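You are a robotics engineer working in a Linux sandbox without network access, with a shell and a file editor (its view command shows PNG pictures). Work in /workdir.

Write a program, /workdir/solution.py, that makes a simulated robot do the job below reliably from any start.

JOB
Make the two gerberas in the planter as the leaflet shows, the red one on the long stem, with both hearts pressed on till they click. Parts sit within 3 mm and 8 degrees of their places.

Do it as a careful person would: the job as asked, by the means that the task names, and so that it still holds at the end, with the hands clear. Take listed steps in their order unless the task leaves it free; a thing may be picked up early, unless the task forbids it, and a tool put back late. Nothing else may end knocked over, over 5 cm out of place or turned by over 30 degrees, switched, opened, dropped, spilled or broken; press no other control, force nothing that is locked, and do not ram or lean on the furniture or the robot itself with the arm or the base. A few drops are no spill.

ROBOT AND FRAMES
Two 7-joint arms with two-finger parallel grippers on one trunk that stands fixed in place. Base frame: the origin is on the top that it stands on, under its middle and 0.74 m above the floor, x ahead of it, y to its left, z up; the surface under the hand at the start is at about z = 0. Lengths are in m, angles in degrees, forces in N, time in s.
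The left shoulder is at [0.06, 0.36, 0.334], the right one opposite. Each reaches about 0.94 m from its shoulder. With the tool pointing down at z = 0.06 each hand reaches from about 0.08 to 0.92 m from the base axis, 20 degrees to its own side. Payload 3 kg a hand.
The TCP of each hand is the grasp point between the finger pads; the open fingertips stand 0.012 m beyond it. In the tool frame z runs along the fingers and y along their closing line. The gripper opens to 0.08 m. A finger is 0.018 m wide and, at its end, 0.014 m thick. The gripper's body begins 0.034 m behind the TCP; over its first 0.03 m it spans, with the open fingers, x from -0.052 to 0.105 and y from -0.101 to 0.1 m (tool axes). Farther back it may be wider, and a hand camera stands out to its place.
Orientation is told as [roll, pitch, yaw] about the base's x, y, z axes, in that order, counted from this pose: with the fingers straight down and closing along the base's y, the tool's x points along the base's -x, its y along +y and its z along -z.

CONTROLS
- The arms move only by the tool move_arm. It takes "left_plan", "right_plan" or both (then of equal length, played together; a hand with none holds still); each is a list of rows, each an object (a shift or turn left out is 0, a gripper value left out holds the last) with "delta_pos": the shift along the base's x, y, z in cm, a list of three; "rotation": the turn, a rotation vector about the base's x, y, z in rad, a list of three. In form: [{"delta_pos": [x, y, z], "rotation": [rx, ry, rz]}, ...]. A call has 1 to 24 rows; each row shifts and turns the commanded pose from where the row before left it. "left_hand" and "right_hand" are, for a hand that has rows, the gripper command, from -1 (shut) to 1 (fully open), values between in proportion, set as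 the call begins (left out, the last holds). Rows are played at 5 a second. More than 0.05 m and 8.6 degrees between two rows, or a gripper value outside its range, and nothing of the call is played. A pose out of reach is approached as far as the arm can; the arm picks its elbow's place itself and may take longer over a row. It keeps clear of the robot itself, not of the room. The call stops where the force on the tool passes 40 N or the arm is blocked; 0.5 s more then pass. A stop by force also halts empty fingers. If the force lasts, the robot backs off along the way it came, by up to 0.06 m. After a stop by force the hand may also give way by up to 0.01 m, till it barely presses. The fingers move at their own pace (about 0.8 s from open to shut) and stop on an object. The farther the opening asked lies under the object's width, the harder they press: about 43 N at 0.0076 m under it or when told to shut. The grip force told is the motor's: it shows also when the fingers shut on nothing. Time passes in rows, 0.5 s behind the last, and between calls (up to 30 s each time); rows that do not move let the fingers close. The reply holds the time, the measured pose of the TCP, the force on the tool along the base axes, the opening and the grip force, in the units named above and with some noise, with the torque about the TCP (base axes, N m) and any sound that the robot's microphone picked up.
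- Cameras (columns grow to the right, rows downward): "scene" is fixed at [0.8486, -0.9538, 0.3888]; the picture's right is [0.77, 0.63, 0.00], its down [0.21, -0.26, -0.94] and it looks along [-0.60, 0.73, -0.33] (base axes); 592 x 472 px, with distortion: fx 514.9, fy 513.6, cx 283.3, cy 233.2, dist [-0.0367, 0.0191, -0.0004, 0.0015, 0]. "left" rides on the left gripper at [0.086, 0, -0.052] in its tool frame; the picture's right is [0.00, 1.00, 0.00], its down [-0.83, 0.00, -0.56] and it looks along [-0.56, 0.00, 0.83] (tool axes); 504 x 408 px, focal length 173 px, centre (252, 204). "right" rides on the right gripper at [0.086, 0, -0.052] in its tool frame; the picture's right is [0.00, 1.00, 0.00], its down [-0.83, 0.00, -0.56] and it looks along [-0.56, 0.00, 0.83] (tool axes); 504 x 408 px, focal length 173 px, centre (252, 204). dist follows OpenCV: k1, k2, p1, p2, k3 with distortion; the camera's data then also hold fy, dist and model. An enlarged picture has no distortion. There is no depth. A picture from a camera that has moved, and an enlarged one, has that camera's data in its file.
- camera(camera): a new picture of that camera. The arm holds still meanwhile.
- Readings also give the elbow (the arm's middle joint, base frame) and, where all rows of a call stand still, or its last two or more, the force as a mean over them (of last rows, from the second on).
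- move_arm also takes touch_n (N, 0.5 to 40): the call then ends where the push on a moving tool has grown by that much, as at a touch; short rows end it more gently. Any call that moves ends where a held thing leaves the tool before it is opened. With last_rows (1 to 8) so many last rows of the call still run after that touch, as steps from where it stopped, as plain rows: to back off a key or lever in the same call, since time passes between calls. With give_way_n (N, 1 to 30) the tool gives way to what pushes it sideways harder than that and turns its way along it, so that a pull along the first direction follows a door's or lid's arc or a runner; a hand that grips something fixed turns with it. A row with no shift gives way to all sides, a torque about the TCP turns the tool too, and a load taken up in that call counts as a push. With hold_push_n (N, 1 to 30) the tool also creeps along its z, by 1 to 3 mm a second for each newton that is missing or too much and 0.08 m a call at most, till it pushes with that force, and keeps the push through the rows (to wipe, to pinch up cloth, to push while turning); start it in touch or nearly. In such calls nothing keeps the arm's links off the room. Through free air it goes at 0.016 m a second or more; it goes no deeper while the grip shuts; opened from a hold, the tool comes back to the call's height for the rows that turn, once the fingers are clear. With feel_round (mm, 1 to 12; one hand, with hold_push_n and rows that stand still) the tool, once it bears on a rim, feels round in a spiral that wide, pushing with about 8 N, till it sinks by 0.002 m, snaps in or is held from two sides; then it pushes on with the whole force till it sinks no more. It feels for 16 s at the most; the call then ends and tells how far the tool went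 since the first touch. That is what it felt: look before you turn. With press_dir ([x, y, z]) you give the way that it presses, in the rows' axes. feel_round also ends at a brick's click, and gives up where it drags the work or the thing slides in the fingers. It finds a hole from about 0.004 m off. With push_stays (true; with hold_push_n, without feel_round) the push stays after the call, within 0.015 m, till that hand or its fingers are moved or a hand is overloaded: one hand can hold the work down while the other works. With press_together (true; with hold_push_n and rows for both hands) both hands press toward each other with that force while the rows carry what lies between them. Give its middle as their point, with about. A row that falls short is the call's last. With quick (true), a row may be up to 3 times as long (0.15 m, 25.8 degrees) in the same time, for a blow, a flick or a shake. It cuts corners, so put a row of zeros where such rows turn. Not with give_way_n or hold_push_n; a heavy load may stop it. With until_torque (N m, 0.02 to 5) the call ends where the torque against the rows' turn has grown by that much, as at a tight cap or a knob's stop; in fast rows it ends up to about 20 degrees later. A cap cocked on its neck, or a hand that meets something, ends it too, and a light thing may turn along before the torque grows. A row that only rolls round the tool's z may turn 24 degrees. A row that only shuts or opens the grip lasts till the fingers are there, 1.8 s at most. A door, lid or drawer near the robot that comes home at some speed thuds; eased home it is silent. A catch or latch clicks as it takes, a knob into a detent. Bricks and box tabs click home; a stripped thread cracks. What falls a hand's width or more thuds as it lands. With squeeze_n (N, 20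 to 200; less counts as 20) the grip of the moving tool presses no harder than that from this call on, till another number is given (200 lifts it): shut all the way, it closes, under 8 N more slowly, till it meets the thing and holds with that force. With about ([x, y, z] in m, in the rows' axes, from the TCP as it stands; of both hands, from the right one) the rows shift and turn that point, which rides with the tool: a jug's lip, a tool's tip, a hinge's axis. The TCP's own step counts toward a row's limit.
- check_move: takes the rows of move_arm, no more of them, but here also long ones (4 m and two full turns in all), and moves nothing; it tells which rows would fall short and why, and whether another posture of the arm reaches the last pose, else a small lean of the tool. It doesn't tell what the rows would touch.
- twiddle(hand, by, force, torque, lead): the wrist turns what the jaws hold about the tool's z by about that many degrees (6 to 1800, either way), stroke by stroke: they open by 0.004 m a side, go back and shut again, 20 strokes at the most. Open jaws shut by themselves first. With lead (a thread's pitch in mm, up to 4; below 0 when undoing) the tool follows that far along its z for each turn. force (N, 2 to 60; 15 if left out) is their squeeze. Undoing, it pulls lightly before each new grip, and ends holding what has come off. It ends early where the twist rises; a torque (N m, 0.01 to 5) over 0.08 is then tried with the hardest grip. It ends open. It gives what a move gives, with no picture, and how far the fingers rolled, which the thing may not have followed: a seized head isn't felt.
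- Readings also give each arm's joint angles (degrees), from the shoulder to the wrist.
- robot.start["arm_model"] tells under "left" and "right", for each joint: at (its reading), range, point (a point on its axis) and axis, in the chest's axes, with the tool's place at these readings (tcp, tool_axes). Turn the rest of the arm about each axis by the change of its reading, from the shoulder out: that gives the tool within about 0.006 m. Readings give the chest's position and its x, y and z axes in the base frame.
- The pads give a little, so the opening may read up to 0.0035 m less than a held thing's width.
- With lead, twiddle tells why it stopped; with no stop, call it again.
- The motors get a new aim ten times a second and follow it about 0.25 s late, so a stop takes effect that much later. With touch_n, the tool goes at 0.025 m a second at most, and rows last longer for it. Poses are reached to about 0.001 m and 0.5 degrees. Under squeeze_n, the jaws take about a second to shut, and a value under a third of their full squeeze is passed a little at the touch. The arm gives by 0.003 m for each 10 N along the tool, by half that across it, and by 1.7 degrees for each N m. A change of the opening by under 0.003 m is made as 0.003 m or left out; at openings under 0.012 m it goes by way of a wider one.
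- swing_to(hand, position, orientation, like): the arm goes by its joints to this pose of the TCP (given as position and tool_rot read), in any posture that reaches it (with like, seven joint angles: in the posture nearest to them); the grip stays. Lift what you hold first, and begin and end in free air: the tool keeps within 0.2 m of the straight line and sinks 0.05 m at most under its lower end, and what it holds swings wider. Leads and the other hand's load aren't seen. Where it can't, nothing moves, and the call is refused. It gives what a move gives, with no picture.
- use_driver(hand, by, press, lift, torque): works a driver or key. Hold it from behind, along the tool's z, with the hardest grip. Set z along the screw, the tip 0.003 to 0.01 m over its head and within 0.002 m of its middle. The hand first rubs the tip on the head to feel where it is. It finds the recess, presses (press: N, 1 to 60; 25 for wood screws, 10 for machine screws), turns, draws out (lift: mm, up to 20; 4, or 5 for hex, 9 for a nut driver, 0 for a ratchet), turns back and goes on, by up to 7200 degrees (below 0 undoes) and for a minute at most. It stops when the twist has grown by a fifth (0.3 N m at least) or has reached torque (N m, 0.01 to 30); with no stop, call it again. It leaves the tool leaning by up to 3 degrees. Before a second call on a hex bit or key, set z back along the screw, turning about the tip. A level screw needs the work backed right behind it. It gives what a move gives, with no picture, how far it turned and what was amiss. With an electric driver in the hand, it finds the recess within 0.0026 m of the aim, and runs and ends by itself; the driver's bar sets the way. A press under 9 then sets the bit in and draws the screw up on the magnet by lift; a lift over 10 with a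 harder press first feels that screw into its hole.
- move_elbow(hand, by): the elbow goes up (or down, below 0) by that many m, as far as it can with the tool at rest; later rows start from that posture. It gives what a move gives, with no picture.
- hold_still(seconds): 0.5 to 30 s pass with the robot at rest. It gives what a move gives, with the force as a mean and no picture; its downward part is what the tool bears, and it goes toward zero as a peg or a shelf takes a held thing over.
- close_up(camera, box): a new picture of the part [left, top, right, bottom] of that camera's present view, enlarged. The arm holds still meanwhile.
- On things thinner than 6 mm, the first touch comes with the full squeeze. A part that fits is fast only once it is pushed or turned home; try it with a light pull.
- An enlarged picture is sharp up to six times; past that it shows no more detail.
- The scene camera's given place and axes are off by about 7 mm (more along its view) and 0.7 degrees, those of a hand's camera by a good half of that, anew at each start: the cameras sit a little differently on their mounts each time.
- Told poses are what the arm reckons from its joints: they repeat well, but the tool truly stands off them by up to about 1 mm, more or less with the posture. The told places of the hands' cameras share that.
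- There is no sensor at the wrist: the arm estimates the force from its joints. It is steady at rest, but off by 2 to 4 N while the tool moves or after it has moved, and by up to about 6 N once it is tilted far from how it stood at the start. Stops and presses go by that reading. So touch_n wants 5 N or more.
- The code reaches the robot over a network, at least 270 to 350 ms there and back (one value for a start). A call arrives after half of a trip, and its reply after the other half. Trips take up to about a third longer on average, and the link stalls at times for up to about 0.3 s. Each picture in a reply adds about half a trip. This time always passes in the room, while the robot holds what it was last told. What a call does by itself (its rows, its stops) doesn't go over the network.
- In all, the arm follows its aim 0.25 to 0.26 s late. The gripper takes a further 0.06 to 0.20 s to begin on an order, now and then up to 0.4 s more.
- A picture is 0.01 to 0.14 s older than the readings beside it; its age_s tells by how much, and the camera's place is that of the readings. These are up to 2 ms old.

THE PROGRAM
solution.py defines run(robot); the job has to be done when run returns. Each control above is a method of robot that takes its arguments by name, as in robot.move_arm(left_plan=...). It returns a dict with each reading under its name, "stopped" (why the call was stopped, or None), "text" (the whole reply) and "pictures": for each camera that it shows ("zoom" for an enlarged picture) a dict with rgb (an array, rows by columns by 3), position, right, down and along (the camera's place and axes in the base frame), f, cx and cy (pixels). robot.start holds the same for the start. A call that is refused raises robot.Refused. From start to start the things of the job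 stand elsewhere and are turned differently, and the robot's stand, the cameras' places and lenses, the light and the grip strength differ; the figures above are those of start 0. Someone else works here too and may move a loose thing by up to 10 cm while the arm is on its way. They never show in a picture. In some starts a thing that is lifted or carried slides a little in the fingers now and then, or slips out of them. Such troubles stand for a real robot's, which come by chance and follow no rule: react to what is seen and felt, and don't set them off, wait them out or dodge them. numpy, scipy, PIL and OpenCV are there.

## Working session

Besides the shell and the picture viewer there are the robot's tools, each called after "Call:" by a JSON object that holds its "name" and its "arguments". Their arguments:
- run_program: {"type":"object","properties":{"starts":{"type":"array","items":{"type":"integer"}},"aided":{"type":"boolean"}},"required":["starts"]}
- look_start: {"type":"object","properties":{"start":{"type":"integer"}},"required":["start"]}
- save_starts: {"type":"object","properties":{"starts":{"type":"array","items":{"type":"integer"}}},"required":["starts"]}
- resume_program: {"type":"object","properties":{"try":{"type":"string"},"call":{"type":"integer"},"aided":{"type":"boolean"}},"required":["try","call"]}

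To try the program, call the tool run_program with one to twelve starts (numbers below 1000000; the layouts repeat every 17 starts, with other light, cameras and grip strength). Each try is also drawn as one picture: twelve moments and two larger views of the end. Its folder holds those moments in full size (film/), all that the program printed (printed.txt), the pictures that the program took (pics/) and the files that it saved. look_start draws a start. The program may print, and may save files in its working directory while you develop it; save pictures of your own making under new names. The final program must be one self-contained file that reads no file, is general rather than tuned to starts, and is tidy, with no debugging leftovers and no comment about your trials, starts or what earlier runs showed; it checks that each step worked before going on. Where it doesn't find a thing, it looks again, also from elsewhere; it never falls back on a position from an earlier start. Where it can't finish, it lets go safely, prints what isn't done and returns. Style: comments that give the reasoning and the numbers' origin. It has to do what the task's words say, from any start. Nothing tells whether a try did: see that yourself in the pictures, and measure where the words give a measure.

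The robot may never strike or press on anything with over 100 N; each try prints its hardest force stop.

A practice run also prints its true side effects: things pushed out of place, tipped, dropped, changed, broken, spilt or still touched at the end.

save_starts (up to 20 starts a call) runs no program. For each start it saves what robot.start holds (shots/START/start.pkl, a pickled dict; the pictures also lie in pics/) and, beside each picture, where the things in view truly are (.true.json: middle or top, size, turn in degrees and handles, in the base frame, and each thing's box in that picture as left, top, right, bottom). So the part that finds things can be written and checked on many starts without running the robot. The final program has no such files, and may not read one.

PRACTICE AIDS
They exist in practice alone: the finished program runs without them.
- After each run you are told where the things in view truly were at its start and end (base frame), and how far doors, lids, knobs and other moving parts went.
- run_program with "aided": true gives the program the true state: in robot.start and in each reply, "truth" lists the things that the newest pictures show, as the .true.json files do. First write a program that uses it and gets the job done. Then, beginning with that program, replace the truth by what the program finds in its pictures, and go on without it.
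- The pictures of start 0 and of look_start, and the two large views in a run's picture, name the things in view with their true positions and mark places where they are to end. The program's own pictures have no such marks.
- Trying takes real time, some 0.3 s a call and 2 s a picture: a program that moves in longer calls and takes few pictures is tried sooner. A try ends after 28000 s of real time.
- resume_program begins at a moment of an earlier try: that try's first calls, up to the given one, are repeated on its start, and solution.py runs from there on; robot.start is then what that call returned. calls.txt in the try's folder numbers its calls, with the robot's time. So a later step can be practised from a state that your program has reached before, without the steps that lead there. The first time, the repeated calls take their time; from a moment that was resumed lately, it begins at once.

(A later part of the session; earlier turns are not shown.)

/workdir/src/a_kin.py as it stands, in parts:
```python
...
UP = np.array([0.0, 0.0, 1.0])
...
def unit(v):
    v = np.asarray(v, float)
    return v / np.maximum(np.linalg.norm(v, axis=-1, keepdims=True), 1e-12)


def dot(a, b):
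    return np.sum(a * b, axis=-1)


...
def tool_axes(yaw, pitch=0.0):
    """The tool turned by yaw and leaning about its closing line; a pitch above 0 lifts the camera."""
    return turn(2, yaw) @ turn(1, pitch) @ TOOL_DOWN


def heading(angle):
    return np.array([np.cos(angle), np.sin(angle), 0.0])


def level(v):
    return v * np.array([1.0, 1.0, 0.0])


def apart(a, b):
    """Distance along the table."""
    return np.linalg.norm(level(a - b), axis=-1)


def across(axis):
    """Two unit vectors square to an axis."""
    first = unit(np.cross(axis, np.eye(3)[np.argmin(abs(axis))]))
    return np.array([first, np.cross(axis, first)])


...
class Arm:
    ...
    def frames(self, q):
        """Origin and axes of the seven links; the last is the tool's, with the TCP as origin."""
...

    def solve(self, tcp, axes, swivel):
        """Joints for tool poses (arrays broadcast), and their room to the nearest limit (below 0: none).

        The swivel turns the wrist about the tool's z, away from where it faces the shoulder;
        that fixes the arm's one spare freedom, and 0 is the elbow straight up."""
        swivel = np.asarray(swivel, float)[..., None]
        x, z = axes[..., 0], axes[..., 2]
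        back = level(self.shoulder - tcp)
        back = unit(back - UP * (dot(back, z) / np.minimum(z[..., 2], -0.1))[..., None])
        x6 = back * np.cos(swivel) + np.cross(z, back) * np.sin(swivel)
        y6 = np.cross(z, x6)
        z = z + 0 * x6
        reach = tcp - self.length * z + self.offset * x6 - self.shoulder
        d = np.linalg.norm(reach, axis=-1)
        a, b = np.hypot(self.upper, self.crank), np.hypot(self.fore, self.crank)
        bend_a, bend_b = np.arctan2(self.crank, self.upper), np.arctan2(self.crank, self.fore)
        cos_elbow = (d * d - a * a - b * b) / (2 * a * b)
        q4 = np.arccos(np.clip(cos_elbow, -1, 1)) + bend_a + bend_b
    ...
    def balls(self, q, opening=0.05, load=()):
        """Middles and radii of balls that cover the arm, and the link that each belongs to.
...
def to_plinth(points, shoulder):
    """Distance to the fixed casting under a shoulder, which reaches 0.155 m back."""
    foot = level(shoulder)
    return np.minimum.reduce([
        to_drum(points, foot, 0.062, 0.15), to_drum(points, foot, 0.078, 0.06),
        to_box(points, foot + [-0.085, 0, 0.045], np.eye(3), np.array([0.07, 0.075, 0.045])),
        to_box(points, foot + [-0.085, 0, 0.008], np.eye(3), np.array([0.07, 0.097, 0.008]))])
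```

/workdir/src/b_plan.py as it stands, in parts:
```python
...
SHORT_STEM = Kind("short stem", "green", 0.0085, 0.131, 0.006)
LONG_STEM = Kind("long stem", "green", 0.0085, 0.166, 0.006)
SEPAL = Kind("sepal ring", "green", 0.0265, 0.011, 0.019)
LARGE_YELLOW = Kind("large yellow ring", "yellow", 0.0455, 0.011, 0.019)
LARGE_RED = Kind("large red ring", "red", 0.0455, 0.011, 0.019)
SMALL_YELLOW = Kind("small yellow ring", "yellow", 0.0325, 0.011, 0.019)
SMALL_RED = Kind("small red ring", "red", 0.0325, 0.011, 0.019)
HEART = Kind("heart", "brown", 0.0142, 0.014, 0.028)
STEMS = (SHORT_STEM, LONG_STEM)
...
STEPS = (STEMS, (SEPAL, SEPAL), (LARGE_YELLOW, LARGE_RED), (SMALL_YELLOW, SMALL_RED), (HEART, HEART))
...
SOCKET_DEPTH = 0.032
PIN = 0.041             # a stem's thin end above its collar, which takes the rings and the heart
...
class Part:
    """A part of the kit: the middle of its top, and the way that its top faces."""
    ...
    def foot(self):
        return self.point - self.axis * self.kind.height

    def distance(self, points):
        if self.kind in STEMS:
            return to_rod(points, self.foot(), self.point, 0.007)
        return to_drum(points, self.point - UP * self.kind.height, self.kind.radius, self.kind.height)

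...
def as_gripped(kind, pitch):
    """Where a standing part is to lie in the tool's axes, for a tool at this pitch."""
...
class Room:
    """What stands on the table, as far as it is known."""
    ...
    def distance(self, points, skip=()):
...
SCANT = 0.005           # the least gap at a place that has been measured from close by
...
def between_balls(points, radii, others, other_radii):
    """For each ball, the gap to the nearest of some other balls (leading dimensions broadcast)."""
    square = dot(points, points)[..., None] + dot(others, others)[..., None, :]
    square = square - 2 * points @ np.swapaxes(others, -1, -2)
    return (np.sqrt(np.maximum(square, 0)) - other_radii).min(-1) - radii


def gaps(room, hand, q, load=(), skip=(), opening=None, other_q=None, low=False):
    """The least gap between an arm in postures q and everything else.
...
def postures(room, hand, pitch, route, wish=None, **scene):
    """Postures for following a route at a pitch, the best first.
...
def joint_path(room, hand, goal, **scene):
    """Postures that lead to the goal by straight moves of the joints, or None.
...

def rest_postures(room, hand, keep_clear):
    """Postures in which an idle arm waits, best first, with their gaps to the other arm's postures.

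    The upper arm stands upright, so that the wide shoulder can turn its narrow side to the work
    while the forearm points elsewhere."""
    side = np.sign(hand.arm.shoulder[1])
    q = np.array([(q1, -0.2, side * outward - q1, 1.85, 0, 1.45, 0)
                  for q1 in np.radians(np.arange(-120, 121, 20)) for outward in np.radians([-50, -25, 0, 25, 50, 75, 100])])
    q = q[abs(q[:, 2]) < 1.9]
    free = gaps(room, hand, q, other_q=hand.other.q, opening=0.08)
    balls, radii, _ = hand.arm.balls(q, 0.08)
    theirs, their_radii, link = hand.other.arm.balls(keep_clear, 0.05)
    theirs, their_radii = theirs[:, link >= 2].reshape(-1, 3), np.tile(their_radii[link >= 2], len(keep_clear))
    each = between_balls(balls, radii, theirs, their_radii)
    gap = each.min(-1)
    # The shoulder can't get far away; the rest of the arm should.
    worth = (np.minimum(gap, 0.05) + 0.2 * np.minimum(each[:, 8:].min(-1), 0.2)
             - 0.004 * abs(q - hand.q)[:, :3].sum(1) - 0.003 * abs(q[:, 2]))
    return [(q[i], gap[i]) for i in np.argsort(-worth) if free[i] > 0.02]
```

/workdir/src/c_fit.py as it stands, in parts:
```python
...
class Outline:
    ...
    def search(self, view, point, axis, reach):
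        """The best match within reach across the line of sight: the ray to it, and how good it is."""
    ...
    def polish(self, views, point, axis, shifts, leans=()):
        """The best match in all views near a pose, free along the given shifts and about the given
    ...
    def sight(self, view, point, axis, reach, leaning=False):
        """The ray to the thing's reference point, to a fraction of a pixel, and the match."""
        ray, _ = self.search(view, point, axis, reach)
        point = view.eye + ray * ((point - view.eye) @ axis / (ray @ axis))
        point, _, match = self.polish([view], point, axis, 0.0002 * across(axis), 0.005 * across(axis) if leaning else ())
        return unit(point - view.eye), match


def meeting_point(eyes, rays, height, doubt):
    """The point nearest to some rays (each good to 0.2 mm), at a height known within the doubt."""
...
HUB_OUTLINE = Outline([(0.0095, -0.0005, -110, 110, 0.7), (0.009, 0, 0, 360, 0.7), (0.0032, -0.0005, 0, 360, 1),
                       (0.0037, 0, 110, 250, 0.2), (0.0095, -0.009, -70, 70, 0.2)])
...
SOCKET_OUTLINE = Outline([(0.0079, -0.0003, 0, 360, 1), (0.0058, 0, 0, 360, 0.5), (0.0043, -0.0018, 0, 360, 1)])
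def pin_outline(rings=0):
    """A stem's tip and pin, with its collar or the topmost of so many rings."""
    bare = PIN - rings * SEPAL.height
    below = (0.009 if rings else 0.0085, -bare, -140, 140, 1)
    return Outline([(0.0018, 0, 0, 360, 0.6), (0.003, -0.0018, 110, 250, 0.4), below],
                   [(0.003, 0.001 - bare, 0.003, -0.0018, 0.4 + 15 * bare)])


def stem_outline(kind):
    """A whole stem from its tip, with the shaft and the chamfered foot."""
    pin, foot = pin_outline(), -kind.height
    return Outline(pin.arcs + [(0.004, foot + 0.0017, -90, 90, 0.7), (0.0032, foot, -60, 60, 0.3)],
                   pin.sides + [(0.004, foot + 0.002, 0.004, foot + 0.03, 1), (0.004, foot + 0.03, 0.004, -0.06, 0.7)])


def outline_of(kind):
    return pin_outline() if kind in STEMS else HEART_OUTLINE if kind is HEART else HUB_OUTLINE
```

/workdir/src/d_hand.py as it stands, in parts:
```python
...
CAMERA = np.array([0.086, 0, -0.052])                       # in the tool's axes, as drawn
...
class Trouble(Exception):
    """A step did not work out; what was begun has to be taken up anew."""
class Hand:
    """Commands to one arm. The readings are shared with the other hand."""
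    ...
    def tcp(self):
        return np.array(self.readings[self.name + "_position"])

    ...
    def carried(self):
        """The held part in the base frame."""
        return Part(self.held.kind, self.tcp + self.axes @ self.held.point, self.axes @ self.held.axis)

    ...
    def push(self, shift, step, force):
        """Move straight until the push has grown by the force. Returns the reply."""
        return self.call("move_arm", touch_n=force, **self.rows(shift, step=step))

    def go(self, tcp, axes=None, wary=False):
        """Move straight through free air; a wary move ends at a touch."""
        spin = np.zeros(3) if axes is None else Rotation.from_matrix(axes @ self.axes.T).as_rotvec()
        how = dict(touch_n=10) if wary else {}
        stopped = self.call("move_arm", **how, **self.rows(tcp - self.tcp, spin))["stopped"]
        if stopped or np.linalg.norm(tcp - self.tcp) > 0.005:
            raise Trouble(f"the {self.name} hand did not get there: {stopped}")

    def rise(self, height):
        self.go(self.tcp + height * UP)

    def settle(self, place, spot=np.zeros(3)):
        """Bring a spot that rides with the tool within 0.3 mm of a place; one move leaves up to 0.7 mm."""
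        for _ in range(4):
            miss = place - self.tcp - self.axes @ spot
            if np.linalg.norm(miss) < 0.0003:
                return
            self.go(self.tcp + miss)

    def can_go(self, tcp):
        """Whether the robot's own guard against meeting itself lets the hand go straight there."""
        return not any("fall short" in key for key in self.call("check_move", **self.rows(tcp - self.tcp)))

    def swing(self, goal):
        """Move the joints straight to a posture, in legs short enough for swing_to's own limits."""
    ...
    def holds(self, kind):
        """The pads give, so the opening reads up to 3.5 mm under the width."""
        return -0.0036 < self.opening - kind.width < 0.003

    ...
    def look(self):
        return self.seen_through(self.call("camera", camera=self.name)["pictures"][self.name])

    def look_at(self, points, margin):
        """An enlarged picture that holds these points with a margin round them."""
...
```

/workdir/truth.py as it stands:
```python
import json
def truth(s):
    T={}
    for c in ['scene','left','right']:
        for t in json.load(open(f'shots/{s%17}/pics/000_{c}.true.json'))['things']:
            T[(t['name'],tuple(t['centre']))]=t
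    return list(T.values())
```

```bash
cd /workdir; cat > src/f_job.py <<'E'


# ---------------------------------------------------------------- routes

Route = namedtuple("Route", "pitch places aside scene")


def camera_side(axes):
    return unit(level(axes[..., 0]))


def pick_route(part, pitch):
    """First look, way in and grip; and a second look from where the camera is nearly above the part."""
    grip = as_gripped(part.kind, pitch)
    camera = np.linalg.norm(np.cross(CAMERA - grip.point, grip.axis))

    def places(axes):
        away = UP if part.kind in STEMS else -axes[..., 2]
        return [part.point - axes @ grip.point + distance * away for distance in (0.1, 0.06, 0.025, 0)]

    def aside(axes):
        return places(axes)[-1] + 0.04 * UP - (camera - 0.025) * camera_side(axes)

    # The part may lie close to others without harm, as it only rises from among them.
    load = [(x, y, z, radius - 0.02) for x, y, z, radius in grip.balls()]
    return Route(pitch, places, aside, dict(load=load, skip=[part], opening=part.kind.width + 0.014))


def place_route(held, mouth, depth, skip):
    """First look, way down and seat for a held part whose foot goes in at the mouth; and a second look."""
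    camera = CAMERA - held.foot()
    above, beside = camera @ held.axis, np.linalg.norm(np.cross(camera, held.axis))

    def past_the_part(axes, height, least):
        back = ((held.kind.radius + 0.012) * (height + above) - beside * height) / above
        return mouth - axes @ held.foot() + height * UP - max(back, least) * camera_side(axes)

    def places(axes):
        first = past_the_part(axes, 0.04 if held.kind in STEMS else 0.09, 0)
        return [first] + [mouth - axes @ held.foot() + height * UP for height in (0.06, 0.01, -depth)]

    def aside(axes):
        return past_the_part(axes, 0.02, beside - 0.025)

    scene = dict(load=held.balls(), skip=skip, opening=held.kind.width + 0.012)
    return Route(np.arctan2(held.axis[0], -held.axis[2]), places, aside, scene)


def ways(room, hand, route):
    return postures(room, hand, route.pitch, route.places, route.aside, **route.scene)


def ease(room, hand, route):
    """The gap with which a hand can follow a route; beyond 2 cm it makes no difference."""
    return min(max([way.gap for way in ways(room, hand, route)], default=-1), 0.02)


# ---------------------------------------------------------------- the job

PLACING_PITCHES = (0, 0.25, 0.5)            # a lowered camera would see the held part too flat
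FETCHING_PITCHES = PLACING_PITCHES + (-0.18, -0.35, 0.68)


class Job:
    def __init__(self, robot):
        readings = {key: value for key, value in robot.start.items() if key.startswith(("left_", "right_"))}
        left, right = self.hands = [Hand(robot, name, readings) for name in ("left", "right")]
        left.other, right.other = right, left
        self.room = Room()
        self.flowers = ([], [])     # the parts fitted, from the stem up: yellow flower, red flower
        self.sockets = None
        self.resting = set()
        self.refused = []           # postures that the robot's own guard has turned down

    def loose(self, kind=None):
        fitted = self.flowers[0] + self.flowers[1]
        return [part for part in self.room.parts if part not in fitted and kind in (None, part.kind)]

    # ------------------------------------------------------------ getting about

    def rest(self, hand, keep_clear):
        """Have an arm wait where it leaves the other one these postures."""
        options = rest_postures(self.room, hand, keep_clear)
        if hand in self.resting and options and arms_apart(hand, hand.q, keep_clear).min() > min(options[0][1], 0.045) - 0.003:
            return True
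        for q, _ in options[:4]:
            way = joint_path(self.room, hand, q, load=hand.load())
            if way is not None:
                for station in way:
                    hand.swing(station)
                self.resting.add(hand)
                return True
        return False

    def travel(self, hand, q):
        """Bring a hand to the first of some postures, with the other arm out of the way of them all."""
        for _ in range(2):
            if self.rest(hand.other, q):
                way = joint_path(self.room, hand, q[0], load=hand.load())
                if way is not None:
                    self.resting.discard(hand)
                    for station in way:
                        hand.swing(station)
                    return
            self.rest(hand, hand.other.q[None])
        raise Trouble(f"no free way for the {hand.name} arm")

    def approach(self, hand, route):
        """Go to a route's first place in the best posture. Returns the tool's axes."""
        for _ in range(6):
            options = [way for way in ways(self.room, hand, route)
                       if not any(abs(way.q[-1] - q).max() < 0.25 for q in self.refused)]
            if not options:
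                break
            way = options[0]
            try:
                self.travel(hand, way.q)
                first, *_, last = route.places(way.axes)
                hand.go(first, way.axes)
                if hand.can_go(last):
                    return way.axes
            except Trouble as trouble:
                self.check_held(hand)
                print(trouble)
            self.refused.append(way.q[-1])
        raise Trouble(f"the {hand.name} hand has no room there")

    # ------------------------------------------------------------ measuring

    def calibrate(self, hand):
        """Find how the camera sits on the hand (off by some 4 mm and 0.4 degrees), from views of a hub.

        Turning the wrist shows the shift; views from several places with the same turn show the tilt."""
        def stations(ring, lift):
            return lambda axes: [ring.point + axes @ np.array(offset) + lift * UP for offset in (
                (0, 0, -0.23), (0.05, 0.06, -0.15), (0, 0, -0.07), (-0.07, 0, -0.07), (-0.04, -0.06, -0.15))]

        rings = [part for part in self.loose() if part.kind not in STEMS + (HEART,)]
        options = [(way.worth - 0.15 * lift, way, ring, lift) for ring in rings for lift in (0, 0.05, 0.11)
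                   for way in postures(self.room, hand, 0, stations(ring, lift), opening=0.08)[:1]
                   if not any(abs(way.q[-1] - q).max() < 0.25 for q in self.refused)]
        if not options:
            raise Trouble(f"no ring for setting up the {hand.name} camera")
        _, way, ring, lift = max(options, key=lambda option: option[0])
        self.refused.append(way.q[-1])
        rolls = way.q[0] + np.linspace(hand.arm.low[6] + 0.1, hand.arm.high[6] - 0.1, 24)[:, None] * np.eye(7)[6]
        rolls[:, 6] -= way.q[0, 6]
        rolls = rolls[gaps(self.room, hand, rolls, opening=0.08) > 0.02]
        rolls = [rolls[np.argmin(abs(np.angle(np.exp(1j * (rolls[:, 6] - way.q[0, 6] - by)))))] for by in (2.1, -2.1)]
        sightings, point = [], ring.point
        for k, q in enumerate(rolls + list(way.q)):
            if k < 3:
                self.travel(hand, np.vstack([q, way.q]))
            else:
                hand.go(hand.arm.frames(q)[6][0])
            if k == 0:
                self.confirm(hand, ring)
            view = hand.look_at(point, 0.04)
            ray, match = HUB_OUTLINE.sight(view, point, UP, 0.025)
            if match > 0.4:
                sightings.append((view.eye, view.axes, ray @ view.axes))

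        def misses(x):
            seat = Rotation.from_rotvec(x[3:6]).as_matrix()
            return np.ravel([np.cross(axes @ seat @ ray, x[6:] - eye - axes @ x[:3]) for eye, axes, ray in sightings])

        # The scales are the doubts: of a sighting, of the seat as the robot's data give it, of the arm's height.
        fit = least_squares(lambda x: np.r_[misses(x) / 0.0002, x[:3] / 0.003, x[3:6] / 0.005, (x[8] - ring.kind.height) / 0.0005],
                            np.r_[np.zeros(6), point], x_scale=0.001)
        if len(sightings) < 6 or abs(misses(fit.x)).max() > 0.0006:
            raise Trouble(f"the views for setting up the {hand.name} camera disagree")
        hand.mount, hand.calibrated, ring.point = fit.x[:6], True, fit.x[6:]

    def confirm(self, hand, part):
        """Look whether a part still is where the hand was sent."""
        before = part.point
        self.notice(hand)
        if part not in self.room.parts or apart(part.point, before) > 0.02:
            raise Trouble(f"the {part.kind.name} is no longer where it was")

    def measure(self, hand, route, axes, outline, point, leaning):
        """Where a thing is, from the route's first look and, if there is room, from the second."""
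        aside = route.aside(axes)
        q, free = hand.arm.solve(np.linspace(hand.tcp, aside, 4), axes, hand.arm.swivel(hand.q))
        clear = free.min() > 0.03 and gaps(self.room, hand, q, other_q=hand.other.q, low=True, **route.scene).min() > 0.008
        eyes, rays, height = [], [], point[2]
        for reach in (0.015, 0.004):
            view = hand.look_at(point, reach + 0.025)
            ray, match = outline.sight(view, point, UP, reach, leaning)
            if match < 0.35:
                raise Trouble(f"the {hand.name} camera doesn't show what it should")
            eyes, rays = eyes + [view.eye], rays + [ray]
            point, miss = meeting_point(eyes, rays, height, 0.0007)
            if len(rays) == 2 or not clear or not hand.can_go(aside):
                break
            hand.go(aside, wary=True)
        if miss > 0.0008:
            raise Trouble(f"the {hand.name} camera's two views disagree")
        return point

    def check_held(self, hand):
        if hand.held and not hand.holds(hand.held.kind):
            kind, hand.held = hand.held.kind, None
            raise Trouble(f"the {kind.name} has slipped out of the fingers")

    def seen_in_hand(self, hand):
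        """The held part as the camera shows it, in the tool's axes. A ring or heart is taken to be as high as it was."""
        part = hand.carried()
        if part.kind in STEMS:
            views = [hand.look_at([part.point, part.point - 0.06 * part.axis], 0.015), hand.look_at(part.foot(), 0.03)]
            ray, _ = pin_outline().sight(views[0], part.point, part.axis, 0.005, True)
            point = meeting_point([views[0].eye], [ray], part.point[2], 0.001)[0]
            point, axis, match = stem_outline(part.kind).polish(views, point, part.axis, 0.0003 * np.eye(3), 0.003 * across(part.axis))
        else:
            view = hand.look_at(part.point, part.kind.width + 0.003)
            ray, match = outline_of(part.kind).sight(view, part.point, part.axis, 0.006)
            point, axis = view.eye + ray * ((part.point - view.eye) @ part.axis / (ray @ part.axis)), part.axis
        if match < 0.3:
            raise Trouble(f"the {part.kind.name} is not between the fingers as it should be")
        return Part(part.kind, (point - hand.tcp) @ hand.axes, axis @ hand.axes)

    # ------------------------------------------------------------ taking and fitting

    def pick(self, hand, part, pitch):
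        kind, route = part.kind, pick_route(part, pitch)
        hand.grip(route.scene["opening"])
        axes = self.approach(hand, route)
        self.confirm(hand, part)
        part.point = self.measure(hand, route, axes, outline_of(kind), part.point, kind in STEMS)
        first, _, near, grip = route.places(axes)
        hand.go(near if kind not in STEMS else grip + 0.04 * UP, axes, wary=True)
        hand.go(grip + 0.004 * unit(near - grip), wary=True)
        hand.settle(grip)
        # Seen this flat, an outline's small errors count for more; they drop out of the part's shift.
        hand.held = Part(kind, (part.point - hand.tcp) @ hand.axes, UP @ hand.axes)
        try:
            hand.bias = hand.held.point - self.seen_in_hand(hand).point if kind not in STEMS else 0
            hand.grip(0)
            if not hand.holds(kind):
                raise Trouble(f"the fingers missed the {kind.name}")
            hand.held = self.seen_in_hand(hand)
            hand.held.point += hand.bias
        except Trouble:
            hand.held = None
            hand.grip(route.scene["opening"])
            raise
        self.room.parts.remove(part)
        hand.go(first)
        self.check_held(hand)

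    def destination(self, kind, flower, room):
        """Where a part's foot goes in, how deep, and what it is meant to touch there."""
        if kind in STEMS:
            return self.sockets[flower], SOCKET_DEPTH, [room.planter]
        tip = self.sockets[flower] + (STEMS[flower].height - SOCKET_DEPTH) * UP
        rings = [step[flower] for step in STEPS].index(kind) - 1
        own = [part for part in room.parts if apart(part.point, tip) < 0.01]
        if self.flowers[flower]:
            tip = self.flowers[flower][0].point
        return tip, PIN - rings * SEPAL.height, own

    def place(self, hand, flower):
        kind, fitted = hand.held.kind, self.flowers[flower]
        mouth, depth, skip = self.destination(kind, flower, self.room)
        route = place_route(hand.held, mouth, depth, skip)
        axes = self.approach(hand, route)
        self.check_held(hand)
        self.notice(hand)
        if apart(self.destination(kind, flower, self.room)[0], mouth) > 0.012:
            raise Trouble("the planter is no longer where it was")
        if kind in STEMS:
            mouth = self.sockets[flower] = self.measure(hand, route, axes, SOCKET_OUTLINE, mouth, False)
        else:
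            mouth = fitted[0].point = self.measure(hand, route, axes, pin_outline(len(fitted) - 1), mouth, True)
        hand.go(mouth + 0.015 * UP - hand.axes @ hand.held.foot(), axes)
        self.check_held(hand)
        seen = self.seen_in_hand(hand)
        seen.point += hand.bias
        print("SLIDE", ((seen.point - hand.held.point) * 1000).round(2), np.degrees(seen.axis - hand.held.axis).round(1))
        hand.held = seen
        hand.settle(mouth + 0.003 * UP, hand.held.foot())
        left = 0.003 + depth
        for _ in range(4):
            hand.push(-(left + 0.001) * UP, 0.002, 7)
            before, left = left, hand.carried().foot()[2] - mouth[2] + depth
            if left < 0.001 or before - left < 0.001:
                break
        if left > (0.0035 if kind is HEART else 0.002):
            raise Trouble(f"the {kind.name} stopped {1000 * left:.0f} mm short of its seat")
        if kind is HEART:
            hand.push(-0.012 * UP, 0.001, 28)
            hand.rise(0.001)
        part = hand.carried()
        hand.grip(route.scene["opening"])
        hand.held = None
        fitted.append(part)
        self.room.parts.append(part)
        hand.rise(0.09)

    def in_bloom(self):
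        """The room as it will be with both flowers standing."""
        room = Room()
        room.leaflet, room.planter, room.block = self.room.leaflet, self.room.planter, self.room.block
        room.parts = [part for part in self.loose() if part.kind not in STEMS]
        for socket, stem in zip(self.sockets, STEMS):
            tip = socket + (stem.height - SOCKET_DEPTH) * UP
            room.parts += [Part(stem, tip), Part(LARGE_RED, tip - 0.019 * UP), Part(SMALL_RED, tip - 0.008 * UP)]
        return room

    def choose(self, room, part, flower):
        """The hand and pitch for taking a part, the gap to be had, and whether it can go straight to its flower."""
        target = self.destination(part.kind, flower, room)
        direct, fetch, placing = [], [], []
        for pitch in FETCHING_PITCHES:
            for hand in self.hands:
                # An upright tool grips best, and a hand that is at work already saves a change of arms.
                cost = 0.008 * abs(pitch) + 0.0005 * (hand in self.resting)
                taking = ease(room, hand, pick_route(part, pitch))
                fetch.append((taking - cost, hand, pitch))
                if pitch in PLACING_PITCHES:
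                    fitting = ease(room, hand, place_route(as_gripped(part.kind, pitch), *target))
                    direct.append((min(taking, fitting) - cost, hand, pitch))
                    placing.append(fitting - cost)
            if max(option[0] for option in direct) > 0.018 - 0.008 * abs(pitch):
                break
        direct, fetch = (max(options, key=lambda option: option[0]) for options in (direct, fetch))
        if part.kind in STEMS or direct[0] > min(fetch[0], max(placing)) - 0.005:
            return (*direct, True)
        return (*fetch, False)

    def free_spot(self, hand, held, flower):
        """A bare place on the table that this hand reaches, and from which the part can go straight to its flower."""
        room, kind = self.in_bloom(), held.kind
        room.parts += self.loose(SHORT_STEM) + self.loose(LONG_STEM)
        grid = np.mgrid[0.1:0.8:0.035, -0.6:0.6:0.035, 0.01:0.02].reshape(3, -1).T
        grid = grid[[cv2.pointPolygonTest(self.table, (x, y), True) > 0.02 for x, y, _ in grid]]
        free = np.minimum.reduce([room.distance(grid)] + [to_plinth(grid, h.arm.shoulder) for h in self.hands]) - kind.radius
        best, target = (SCANT, None), self.destination(kind, flower, room)
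        fitting = {h: ease(room, h, place_route(as_gripped(kind, 0), *target)) for h in self.hands}
        placer = max(self.hands, key=lambda h: fitting[h] + 0.002 * (h is hand))
        for i in np.argsort(-free)[:(free > 0.015).sum()]:
            spot = level(grid[i])
            gap = ease(room, placer, pick_route(Part(kind, spot + kind.height * UP), 0))
            if gap > best[0]:
                gap = min(gap, ease(self.room, hand, place_route(held, spot, 0, [])))
            if gap > best[0]:
                best = (gap, spot)
            if gap >= 0.02:
                break
        if best[1] is None:
            raise Trouble(f"no place to lay the {kind.name} down")
        return best[1]

    def lay_down(self, hand, flower):
        spot = self.free_spot(hand, hand.held, flower)
        route = place_route(hand.held, spot, 0, [])
        axes = self.approach(hand, route)
        self.check_held(hand)
        hand.go(route.places(axes)[-2], wary=True)
        hand.push(-0.011 * UP, 0.001, 6)
        part = hand.carried()
        hand.grip(route.scene["opening"])
        hand.held = None
        self.room.parts.append(Part(part.kind, level(part.point) + part.kind.height * UP))
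        hand.go(hand.tcp - 0.09 * axes[:, 2])

    def take(self, hand, part, pitch):
        if not hand.calibrated:
            self.calibrate(hand)
        self.pick(hand, part, pitch)

    def fit(self, kind, flower):
        for _ in range(10):
            hand = next((hand for hand in self.hands if hand.held), None)
            try:
                if hand is None:
                    if not self.loose(kind):
                        self.search(kind)
                    part, (_, hand, pitch, direct) = max(
                        ((part, self.choose(self.room, part, flower)) for part in self.loose(kind)),
                        key=lambda option: option[1][0] + option[1][3])
                    self.take(hand, part, pitch)
                    if not direct:
                        self.lay_down(hand, flower)
                        continue
                self.place(hand, flower)
                return
            except Trouble as trouble:
                print(trouble)
                self.back_off(hand)
        raise Trouble(f"the {kind.name} could not be fitted")

    def back_off(self, hand):
        if hand is None:
            return
        try:
            self.check_held(hand)
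        except Trouble as trouble:
            print(trouble)
        if hand.tcp[2] < 0.25:
            hand.rise(0.06)

    def clear_the_way(self):
        """Move the parts that the standing flowers would make hard to get at."""
        for part in self.loose():
            if part.kind not in STEMS:
                flower = int(part.kind.colour == "red")
                later = self.choose(self.in_bloom(), part, flower)[0]
                if later < 0.01:
                    now, hand, pitch = max(((ease(self.room, hand, pick_route(part, pitch)) - 0.008 * abs(pitch), hand, pitch)
                                            for hand in self.hands for pitch in FETCHING_PITCHES), key=lambda option: option[0])
                    if now > later + 0.005 and now > self.choose(self.room, part, flower)[0] - 1:
                        self.take(hand, part, pitch)
                        self.lay_down(hand, flower)

    def run(self):
        self.survey()
        self.clear_the_way()
        for step in STEPS:
            for flower, kind in enumerate(step):
                self.fit(kind, flower)
        for hand in self.hands:
            self.rest(hand, hand.other.q[None])
E
python3 - <<'E'
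s=open('/workdir/src/b_plan.py').read()
a=s.index('def rest_postures')
s=s[:a]+'''def arms_apart(hand, q, theirs):
    """For each ball of an arm in postures q, its gap to the other arm in any of its postures."""
    others, other_radii, link = hand.other.arm.balls(theirs)
    others, other_radii = others[:, link >= 2].reshape(-1, 3), np.tile(other_radii[link >= 2], len(theirs))
    return between_balls(*hand.arm.balls(q, 0.08)[:2], others, other_radii)


def rest_postures(room, hand, keep_clear):
    """Postures in which an idle arm waits, best first, with their gaps to the other arm's postures.

    The upper arm stands about upright, so that the wide shoulder can turn its narrow side to the work
    while the forearm points elsewhere."""
    side = np.sign(hand.arm.shoulder[1])
    q = np.array([(q1, -0.15, side * outward - q1, 1.75, 0, 1.54, 0) for q1 in np.radians(np.arange(-120, 121, 20))
                  for outward in np.radians(np.arange(-50, 101, 25))])
    q = q[abs(q[:, 2]) < 1.9]
    free = gaps(room, hand, q, other_q=hand.other.q, opening=0.08)
    each = arms_apart(hand, q, keep_clear)
    # The shoulder (the first 8 balls) can't get far away; the rest of the arm should.
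    worth = (np.minimum(each.min(1), 0.05) + 0.2 * np.minimum(each[:, 8:].min(1), 0.2) + 0.3 * np.minimum(free, 0.05)
             - 0.004 * abs(q - hand.q)[:, :3].sum(1) - 0.003 * abs(q[:, 2]))
    return [(q[i], each[i].min()) for i in np.argsort(-worth) if free[i] > 0.02]
'''
open('/workdir/src/b_plan.py','w').write(s)
s=open('/workdir/src/a_kin.py').read()
s=s.replace('''    def solve(self, tcp, axes, swivel):''','''    def facing(self, tcp, z):
        """The way square to the tool's z that, seen from above, leads to the shoulder."""
        back = level(self.shoulder - tcp)
        return unit(back - UP * (dot(back, z) / np.minimum(z[..., 2], -0.1))[..., None])

    def swivel(self, q):
        (_, wrist), (tcp, axes) = self.frames(q)[5:]
        back = self.facing(tcp, axes[:, 2])
        return np.arctan2(wrist[:, 0] @ np.cross(axes[:, 2], back), wrist[:, 0] @ back)

    def solve(self, tcp, axes, swivel):''').replace('''        back = level(self.shoulder - tcp)
        back = unit(back - UP * (dot(back, z) / np.minimum(z[..., 2], -0.1))[..., None])
''','''        back = self.facing(tcp, z)
''')
open('/workdir/src/a_kin.py','w').write(s)
E
cat > dev_truth.py <<'E'

# ---- development only: the room from the true state
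NAMES={'short green stem':SHORT_STEM,'long green stem':LONG_STEM,'green sepal ring':SEPAL,'large yellow petal ring':LARGE_YELLOW,'large red petal ring':LARGE_RED,'small yellow petal ring':SMALL_YELLOW,'small red petal ring':SMALL_RED,'brown flower heart':HEART}
def room_from_truth(job,T,first=True):
    room=job.room
    for t in T:
        c=np.array(t['centre']); yaw=np.radians(t['yaw'])
        if t['name']=='leaflet':
            back=heading(yaw+np.pi/2); back*=np.sign(back@c)
            room.leaflet=(level(c)-back*0.0965,back,0.215)
        elif t['name']=='stick planter':
            if room.planter is None or apart(room.planter[0],c)>0.004:
                room.planter=(level(c)+UP*.052,yaw)
                s=[room.planter[0]+k*0.0595*heading(yaw) for k in(-1,1)]
                job.sockets=sorted(s,key=lambda p:p[1])
        elif t['name']=='stem block': room.block=(level(c)+UP*.03,yaw)
        elif t['name'] in NAMES:
            k=NAMES[t['name']]; p=level(c)+UP*k.height
            if t['foot_top_z'][0]>0.01 or t['tilt']>10: continue
            old=[o for o in job.loose(k) if apart(o.point,p)<0.12]
            if old and (not first or min(apart(o.point,p) for o in old)<.01): min(old,key=lambda o:apart(o.point,p)).point=p
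            elif not any(h.held and h.held.kind is k and apart(h.tcp,p)<0.02 for h in job.hands): room.parts.append(Part(k,p))
    if first:
        m,b,_=room.leaflet; pts=[p.point for p in room.parts]+[m+k*.21*np.cross(UP,b) for k in(-1,1)]+[h.arm.shoulder for h in job.hands]
        job.table=cv2.convexHull(np.array(pts,np.float32)[:,:2].copy())
E
cat > p1.py <<'E'
import pickle,time,sys
for f in 'src/a_kin.py src/b_plan.py src/c_fit.py src/d_hand.py src/f_job.py dev_truth.py'.split(): exec(compile(open(f).read(),f,'exec'))
from truth import truth
class R: pass
for s in map(int,sys.argv[1:]) if len(sys.argv)>1 else range(17):
    r=R(); r.start=pickle.load(open(f'shots/{s}/start.pkl','rb')); job=Job(r); room_from_truth(job,truth(s)); t0=time.time()
    if s==0:
        h=job.hands[0]; print(h.arm.frames(np.array([0,-0.15,0,1.75,0,1.54,0]))[6]); q,_=h.arm.solve(np.array([.4,.1,.2]),tool_axes(.3,.2),0.4); print(h.arm.swivel(q))
    print('---',s,len(job.room.parts),'sockets',[[round(1000*ease(job.in_bloom(),h,place_route(as_gripped(SEPAL,p),*job.destination(SEPAL,f,job.in_bloom())))) for h in job.hands for p in (0,.25,.5)] for f in (0,1)])
    for part in job.loose():
        fl=int(part.kind.colour=='red' or part.kind is LONG_STEM)
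        g,h,p,d=job.choose(job.room if part.kind in STEMS else job.in_bloom(),part,fl)
        if g<0.0194 or not d:
            msg=''
            if not d:
                try: msg=job.free_spot(h,as_gripped(part.kind,p),fl).round(2)
                except Trouble as e: msg=e
            print('   ',part.kind.name,part.point[:2],round(g*1000),h.name,p,'direct' if d else 'RELAY',msg,[round(1000*max(ease(job.room,h,pick_route(part,p)) for h in job.hands for p in FETCHING_PITCHES))] if g<.012 else '')
    print('   %.1fs'%(time.time()-t0))
E
python3 p1.py
```

```text
(array([0.56884389, 0.3602    , 0.52336782]), array([[-0.99999873,  0.        ,  0.00159265],
       [ 0.        ,  1.        ,  0.        ],
       [-0.00159265,  0.        , -0.99999873]]))
0.3999999999999998
--- 0 10 sockets [[-1000, -1000, -1000, -1000, -1000, -1000], [-1000, -1000, -1000, -1000, -1000, -1000]]
    long stem [ 0.341 -0.1  ] -1000 left 0 direct  [-1000]
    small red ring [ 0.345 -0.389] 18 left 0.25 direct  
    short stem [ 0.421 -0.161] -1000 left 0 direct  [-1000]
    sepal ring [ 0.535 -0.541] 20 right 0 RELAY [ 0.38 -0.28  0.  ] 
    small yellow ring [0.098 0.068] 12 left 0.68 RELAY [ 0.14 -0.07  0.  ] 
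    heart [0.249 0.127] 18 left 0.25 direct  
   6.4s
--- 1 10 sockets [[-1000, -1000, -1000, -1000, -1000, -1000], [-1000, -1000, -1000, -1000, -1000, -1000]]
    long stem [ 0.368 -0.049] -1000 left 0 direct  [-1000]
    short stem [ 0.438 -0.12 ] -1000 left 0 direct  [-1000]
    small yellow ring [0.199 0.157] 18 left 0.25 direct  
    heart [ 0.09  -0.057] 5 right 0.5 direct  [9]
    heart [ 0.411 -0.374] 18 left 0.25 direct  
   6.0s
--- 2 10 sockets [[-1000, -1000, -1000, -1000, -1000, -1000], [-1000, -1000, -1000, -1000, -1000, -1000]]
    long stem [0.409 0.134] -1000 left 0 direct  [-1000]
    short stem [0.338 0.063] -1000 left 0 direct  [-1000]
    heart [0.105 0.062] 10 right 0.5 direct  [16]
   6.3s
--- 3 10 sockets [[-1000, -1000, -1000, -1000, -1000, -1000], [-1000, -1000, -1000, -1000, -1000, -1000]]
    long stem [ 0.338 -0.055] -1000 left 0 direct  [-1000]
    short stem [ 0.412 -0.122] -1000 left 0 direct  [-1000]
    sepal ring [ 0.456 -0.504] 20 right 0 RELAY [0.2  0.07 0.  ] 
    small yellow ring [0.077 0.116] 19 right -0.18 RELAY [0.2  0.07 0.  ] 
    heart [ 0.449 -0.012] 11 left 0 direct  [10]
   8.4s
--- 4 10 sockets [[-1000, -1000, -1000, -1000, -1000, -1000], [-1000, -1000, -1000, -1000, -1000, -1000]]
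    long stem [0.433 0.125] -1000 left 0 direct  [-1000]
    sepal ring [0.343 0.392] 18 left 0.25 direct  
    short stem [0.36  0.056] -1000 left 0 direct  [-1000]
    sepal ring [0.127 0.067] 13 right 0 direct  
    heart [0.404 0.257] 17 left -0.35 RELAY [ 0.14 -0.07  0.  ] 
   6.5s
--- 5 10 sockets [[-1000, -1000, -1000, -1000, -1000, -1000], [-1000, -1000, -1000, -1000, -1000, -1000]]
    long stem [ 0.349 -0.09 ] -1000 left 0 direct  [-1000]
    sepal ring [ 0.063 -0.226] 18 left -0.18 RELAY [ 0.1  -0.11  0.  ] 
    small red ring [ 0.489 -0.402] 18 right 0.25 direct  
    short stem [ 0.388 -0.182] -1000 left 0 direct  [-1000]
    large yellow ring [ 0.61  -0.256] 18 left 0.25 direct  
    small yellow ring [0.29 0.22] 18 left 0.25 direct  
    heart [0.085 0.016] -1000 left 0 direct  [-1000]
   6.4s
--- 6 10 sockets [[-1000, -1000, -1000, -1000, -1000, -1000], [-1000, -1000, -1000, -1000, -1000, -1000]]
    long stem [0.379 0.311] -1000 left 0 direct  [-1000]
    large red ring [0.344 0.482] 18 left 0.25 direct  
    short stem [0.408 0.215] -1000 left 0 direct  [-1000]
    heart [0.119 0.228] -1000 left 0 direct  [13]
   5.6s
--- 7 10 sockets [[-1000, -1000, -1000, -1000, -1000, -1000], [-1000, -1000, -1000, -1000, -1000, -1000]]
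    long stem [ 0.337 -0.077] -1000 left 0 direct  [-1000]
    small red ring [ 0.397 -0.421] 18 right 0.25 direct  
    short stem [ 0.398 -0.156] -1000 left 0 direct  [-1000]
    large yellow ring [ 0.537 -0.53 ] 20 right 0 RELAY [ 0.56 -0.21  0.  ] 
    heart [0.116 0.115] 17 left 0.25 direct  
   5.6s
--- 8 10 sockets [[-1000, -1000, -1000, -1000, -1000, -1000], [-1000, -1000, -1000, -1000, -1000, -1000]]
    long stem [ 0.4   -0.045] -1000 left 0 direct  [-1000]
    short stem [ 0.477 -0.109] -1000 left 0 direct  [-1000]
    sepal ring [ 0.601 -0.374] 16 right 0.25 direct  
    heart [0.095 0.067] 10 right 0.5 direct  [16]
    heart [ 0.411 -0.557] 18 right 0.25 direct  
   6.7s
--- 9 10 sockets [[-1000, -1000, -1000, -1000, -1000, -1000], [-1000, -1000, -1000, -1000, -1000, -1000]]
    long stem [ 0.341 -0.059] -1000 left 0 direct  [-1000]
    short stem [ 0.411 -0.13 ] -1000 left 0 direct  [-1000]
    large yellow ring [ 0.338 -0.453] 19 right -0.18 RELAY [ 0.52 -0.21  0.  ] 
    small yellow ring [0.166 0.197] 20 right 0 RELAY [ 0.52 -0.21  0.  ] 
    heart [0.258 0.054] 17 left 0.25 direct  
    heart [ 0.325 -0.293] 17 right -0.35 RELAY [ 0.52 -0.21  0.  ] 
   6.7s
--- 10 10 sockets [[-1000, -1000, -1000, -1000, -1000, -1000], [-1000, -1000, -1000, -1000, -1000, -1000]]
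    long stem [ 0.365 -0.058] -1000 left 0 direct  [-1000]
    sepal ring [0.131 0.061] 16 left 0.5 direct  
    small red ring [ 0.255 -0.277] 14 left -0.18 RELAY [ 0.1  -0.18  0.  ] 
    short stem [ 0.45  -0.111] -1000 left 0 direct  [-1000]
   7.0s
--- 11 10 sockets [[-1000, -1000, -1000, -1000, -1000, -1000], [-1000, -1000, -1000, -1000, -1000, -1000]]
    long stem [ 0.34  -0.107] -1000 left 0 direct  [-1000]
    short stem [ 0.423 -0.163] -1000 left 0 direct  [-1000]
    sepal ring [ 0.564 -0.347] 16 left 0.5 direct  
    large yellow ring [ 0.589 -0.496] 16 right 0.5 direct  
    small yellow ring [0.056 0.12 ] 16 right 0.5 direct  
    heart [ 0.5  -0.42] 17 right 0.25 direct  
   5.6s
--- 12 10 sockets [[-1000, -1000, -1000, -1000, -1000, -1000], [-1000, -1000, -1000, -1000, -1000, -1000]]
    long stem [0.475 0.077] -1000 left 0 direct  [-1000]
    small red ring [ 0.068 -0.095] 19 left -0.18 RELAY [0.24 0.1  0.  ] 
    short stem [0.388 0.028] -1000 left 0 direct  [-1000]
    sepal ring [0.084 0.144] 18 right 0.25 direct  
   6.0s
--- 13 10 sockets [[-1000, -1000, -1000, -1000, -1000, -1000], [-1000, -1000, -1000, -1000, -1000, -1000]]
    long stem [ 0.382 -0.064] -1000 left 0 direct  [-1000]
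    sepal ring [0.154 0.183] 18 right 0.25 direct  
    short stem [ 0.454 -0.134] -1000 left 0 direct  [-1000]
    sepal ring [ 0.556 -0.428] 18 right 0.25 direct  
    heart [ 0.074 -0.073] 12 left 0.68 RELAY [ 0.2  -0.11  0.  ] [17]
    heart [ 0.423 -0.416] 18 right 0.25 direct  
   6.8s
--- 14 10 sockets [[-1000, -1000, -1000, -1000, -1000, -1000], [-1000, -1000, -1000, -1000, -1000, -1000]]
    long stem [ 0.391 -0.02 ] -1000 left 0 direct  [-1000]
    short stem [ 0.439 -0.108] -1000 left 0 direct  [-1000]
    sepal ring [ 0.386 -0.402] 18 left 0.25 direct  
    large yellow ring [ 0.541 -0.319] 18 left 0.25 direct  
    small yellow ring [0.297 0.208] 20 right 0 RELAY [ 0.42 -0.25  0.  ] 
    heart [0.169 0.103] 18 left 0.25 direct  
    heart [ 0.552 -0.443] 20 right 0 RELAY [ 0.42 -0.25  0.  ] 
   6.7s
--- 15 10 sockets [[-1000, -1000, -1000, -1000, -1000, -1000], [-1000, -1000, -1000, -1000, -1000, -1000]]
    long stem [ 0.382 -0.03 ] -1000 left 0 direct  [-1000]
    sepal ring [ 0.104 -0.133] 19 left 0 direct  
    short stem [ 0.419 -0.123] -1000 left 0 direct  [-1000]
    sepal ring [ 0.408 -0.481] 20 right 0 RELAY [ 0.2  -0.07  0.  ] 
    small yellow ring [0.093 0.103] 20 right 0 RELAY [ 0.2  -0.07  0.  ] 
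    heart [ 0.536 -0.528] 20 right 0 RELAY [ 0.2  -0.07  0.  ] 
   7.1s
--- 16 10 sockets [[-1000, -1000, -1000, -1000, -1000, -1000], [-1000, -1000, -1000, -1000, -1000, -1000]]
    long stem [0.398 0.118] -1000 left 0 direct  [-1000]
    large red ring [0.38  0.356] 19 left -0.18 RELAY [ 0.24 -0.07  0.  ] 
    small red ring [ 0.201 -0.199] 16 right 0.5 direct  
    short stem [0.327 0.047] -1000 left 0 direct  [-1000]
    sepal ring [0.06  0.149] 18 right 0.25 direct  
    heart [ 0.09  -0.064] 5 left 0.5 direct  [13]
   6.5s
```

```bash
cd /workdir; python3 - <<'E'
s=open('src/f_job.py').read()
s=s.replace("for x, y, z, radius in grip.balls()]","for x, y, z, radius in grip.balls() if part.kind not in STEMS]")
open('src/f_job.py','w').write(s)
E
cat > dev_probe.py <<'E'
import time,pickle
def run(robot):
    job=Job(robot); room_from_truth(job,TRUTH); L,Rr=job.hands
    for h in job.hands: h.rise(0.1)
    job.rest(L,Rr.q[None]); print(L.q,L.tcp)
    q,_=Rr.arm.solve(np.array([0.3,-0.1,0.33]),tool_axes(0.5),0); job.travel(Rr,q[None])
    def ok(h,tcp,axes):
        spin=Rotation.from_matrix(axes@h.axes.T).as_rotvec()
        r=robot.check_move(**{h.name+'_plan':[{'delta_pos':(100*(tcp-h.tcp)).tolist(),'rotation':spin.tolist()}]})
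        t=r['text']; return 'X' if 'no clear posture' in t else 'o' if 'fall short' in t else 'O',t
    P=np.array([0.085,0.016,0.014]); t0=time.time(); seen=set()
    Rr.grip(0.04)
    for pitch in (-30,-20,0,30,40,50):
        row=''
        for yaw in range(0,360,15):
            a=tool_axes(np.radians(yaw),np.radians(pitch)); c,t=ok(Rr,P-a@as_gripped(HEART,np.radians(pitch)).point,a); row+=c
            if c not in seen: seen.add(c); print(t)
        print(pitch,row,time.time()-t0)
    for z in (0.015,0.06,0.1,0.2):
      for yaw in (180,0,90):
        a=tool_axes(np.radians(yaw)); lo,hi=0.05,0.3
        for _ in range(6):
            m=(lo+hi)/2
            if ok(Rr,np.array([m,0,z]),a)[0]=='X': lo=m
            else: hi=m
        print('x limit z',z,'yaw',yaw,round(hi,3))
E
python3 - <<'E'
import sys; sys.path.insert(0,'/workdir')
from truth import truth
src=''.join(open('/workdir/'+f).read() for f in 'src/a_kin.py src/b_plan.py src/c_fit.py src/d_hand.py src/f_job.py dev_truth.py dev_probe.py'.split())
open('/workdir/solution.py','w').write(src+'\nTRUTH='+repr(truth(5))+'\n')
E
```

```text
(no output)
```

Call:
{"name": "run_program", "arguments": {"starts": [5], "aided": true}}

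```text
start 5: the program crashed; ended at 15 s after 6 calls; force stops 0; side effects: none; picture: runs/009_start5/film.png
truly, at the start (base frame, m): stick planter middle [0.238, -0.271, 0.026], turned 91.0 degrees; long green stem middle [0.349, -0.09, 0.083], turned 23.0 degrees; green sepal ring middle [0.063, -0.226, 0.006], turned -173.0 degrees; large red petal ring middle [0.225, -0.024, 0.006], turned 129.0 degrees; small red petal ring middle [0.489, -0.402, 0.006], turned -55.0 degrees; short green stem middle [0.388, -0.182, 0.066], turned 23.0 degrees; green sepal ring middle [0.344, -0.386, 0.006], turned 138.0 degrees; large yellow petal ring middle [0.61, -0.256, 0.006], turned -123.0 degrees; small yellow petal ring middle [0.29, 0.22, 0.006], turned -169.0 degrees; brown flower heart middle [0.085, 0.016, 0.007], turned -164.0 degrees; brown flower heart middle [0.477, -0.206, 0.007], turned 111.0 degrees; leaflet middle [0.596, 0.008, 0.133], turned -45.0 degrees; stem block middle [0.368, -0.136, 0.015], turned -67.0 degrees
truly, at the end (base frame, m): stick planter middle [0.238, -0.271, 0.026], turned 91.0 degrees; long green stem middle [0.349, -0.09, 0.083], turned 23.0 degrees; green sepal ring middle [0.063, -0.226, 0.006], turned -173.0 degrees; large red petal ring middle [0.225, -0.024, 0.006], turned 129.0 degrees; small red petal ring middle [0.489, -0.402, 0.006], turned -55.0 degrees; short green stem middle [0.388, -0.182, 0.066], turned 23.0 degrees; green sepal ring middle [0.344, -0.386, 0.006], turned 138.0 degrees; large yellow petal ring middle [0.61, -0.256, 0.006], turned -123.0 degrees; small yellow petal ring middle [0.29, 0.22, 0.006], turned -169.0 degrees; brown flower heart middle [0.085, 0.016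, 0.007], turned -164.0 degrees; brown flower heart middle [0.477, -0.206, 0.007], turned 111.0 degrees
[-6.92895713e-01 -1.51843645e-01 -1.78023584e-01  1.75056524e+00
 -1.74532925e-03  1.53938040e+00  6.98131701e-03] [ 0.384  -0.0323  0.522 ]
Traceback (most recent call last):
  File "solution.py", line 1164, in run
    q,_=Rr.arm.solve(np.array([0.3,-0.1,0.33]),tool_axes(0.5),0); job.travel(Rr,q[None])
                                                                  ~~~~~~~~~~^^^^^^^^^^^^
  File "solution.py", line 816, in travel
    raise Trouble(f"no free way for the {hand.name} arm")
<run_path>.Trouble: no free way for the right arm
```

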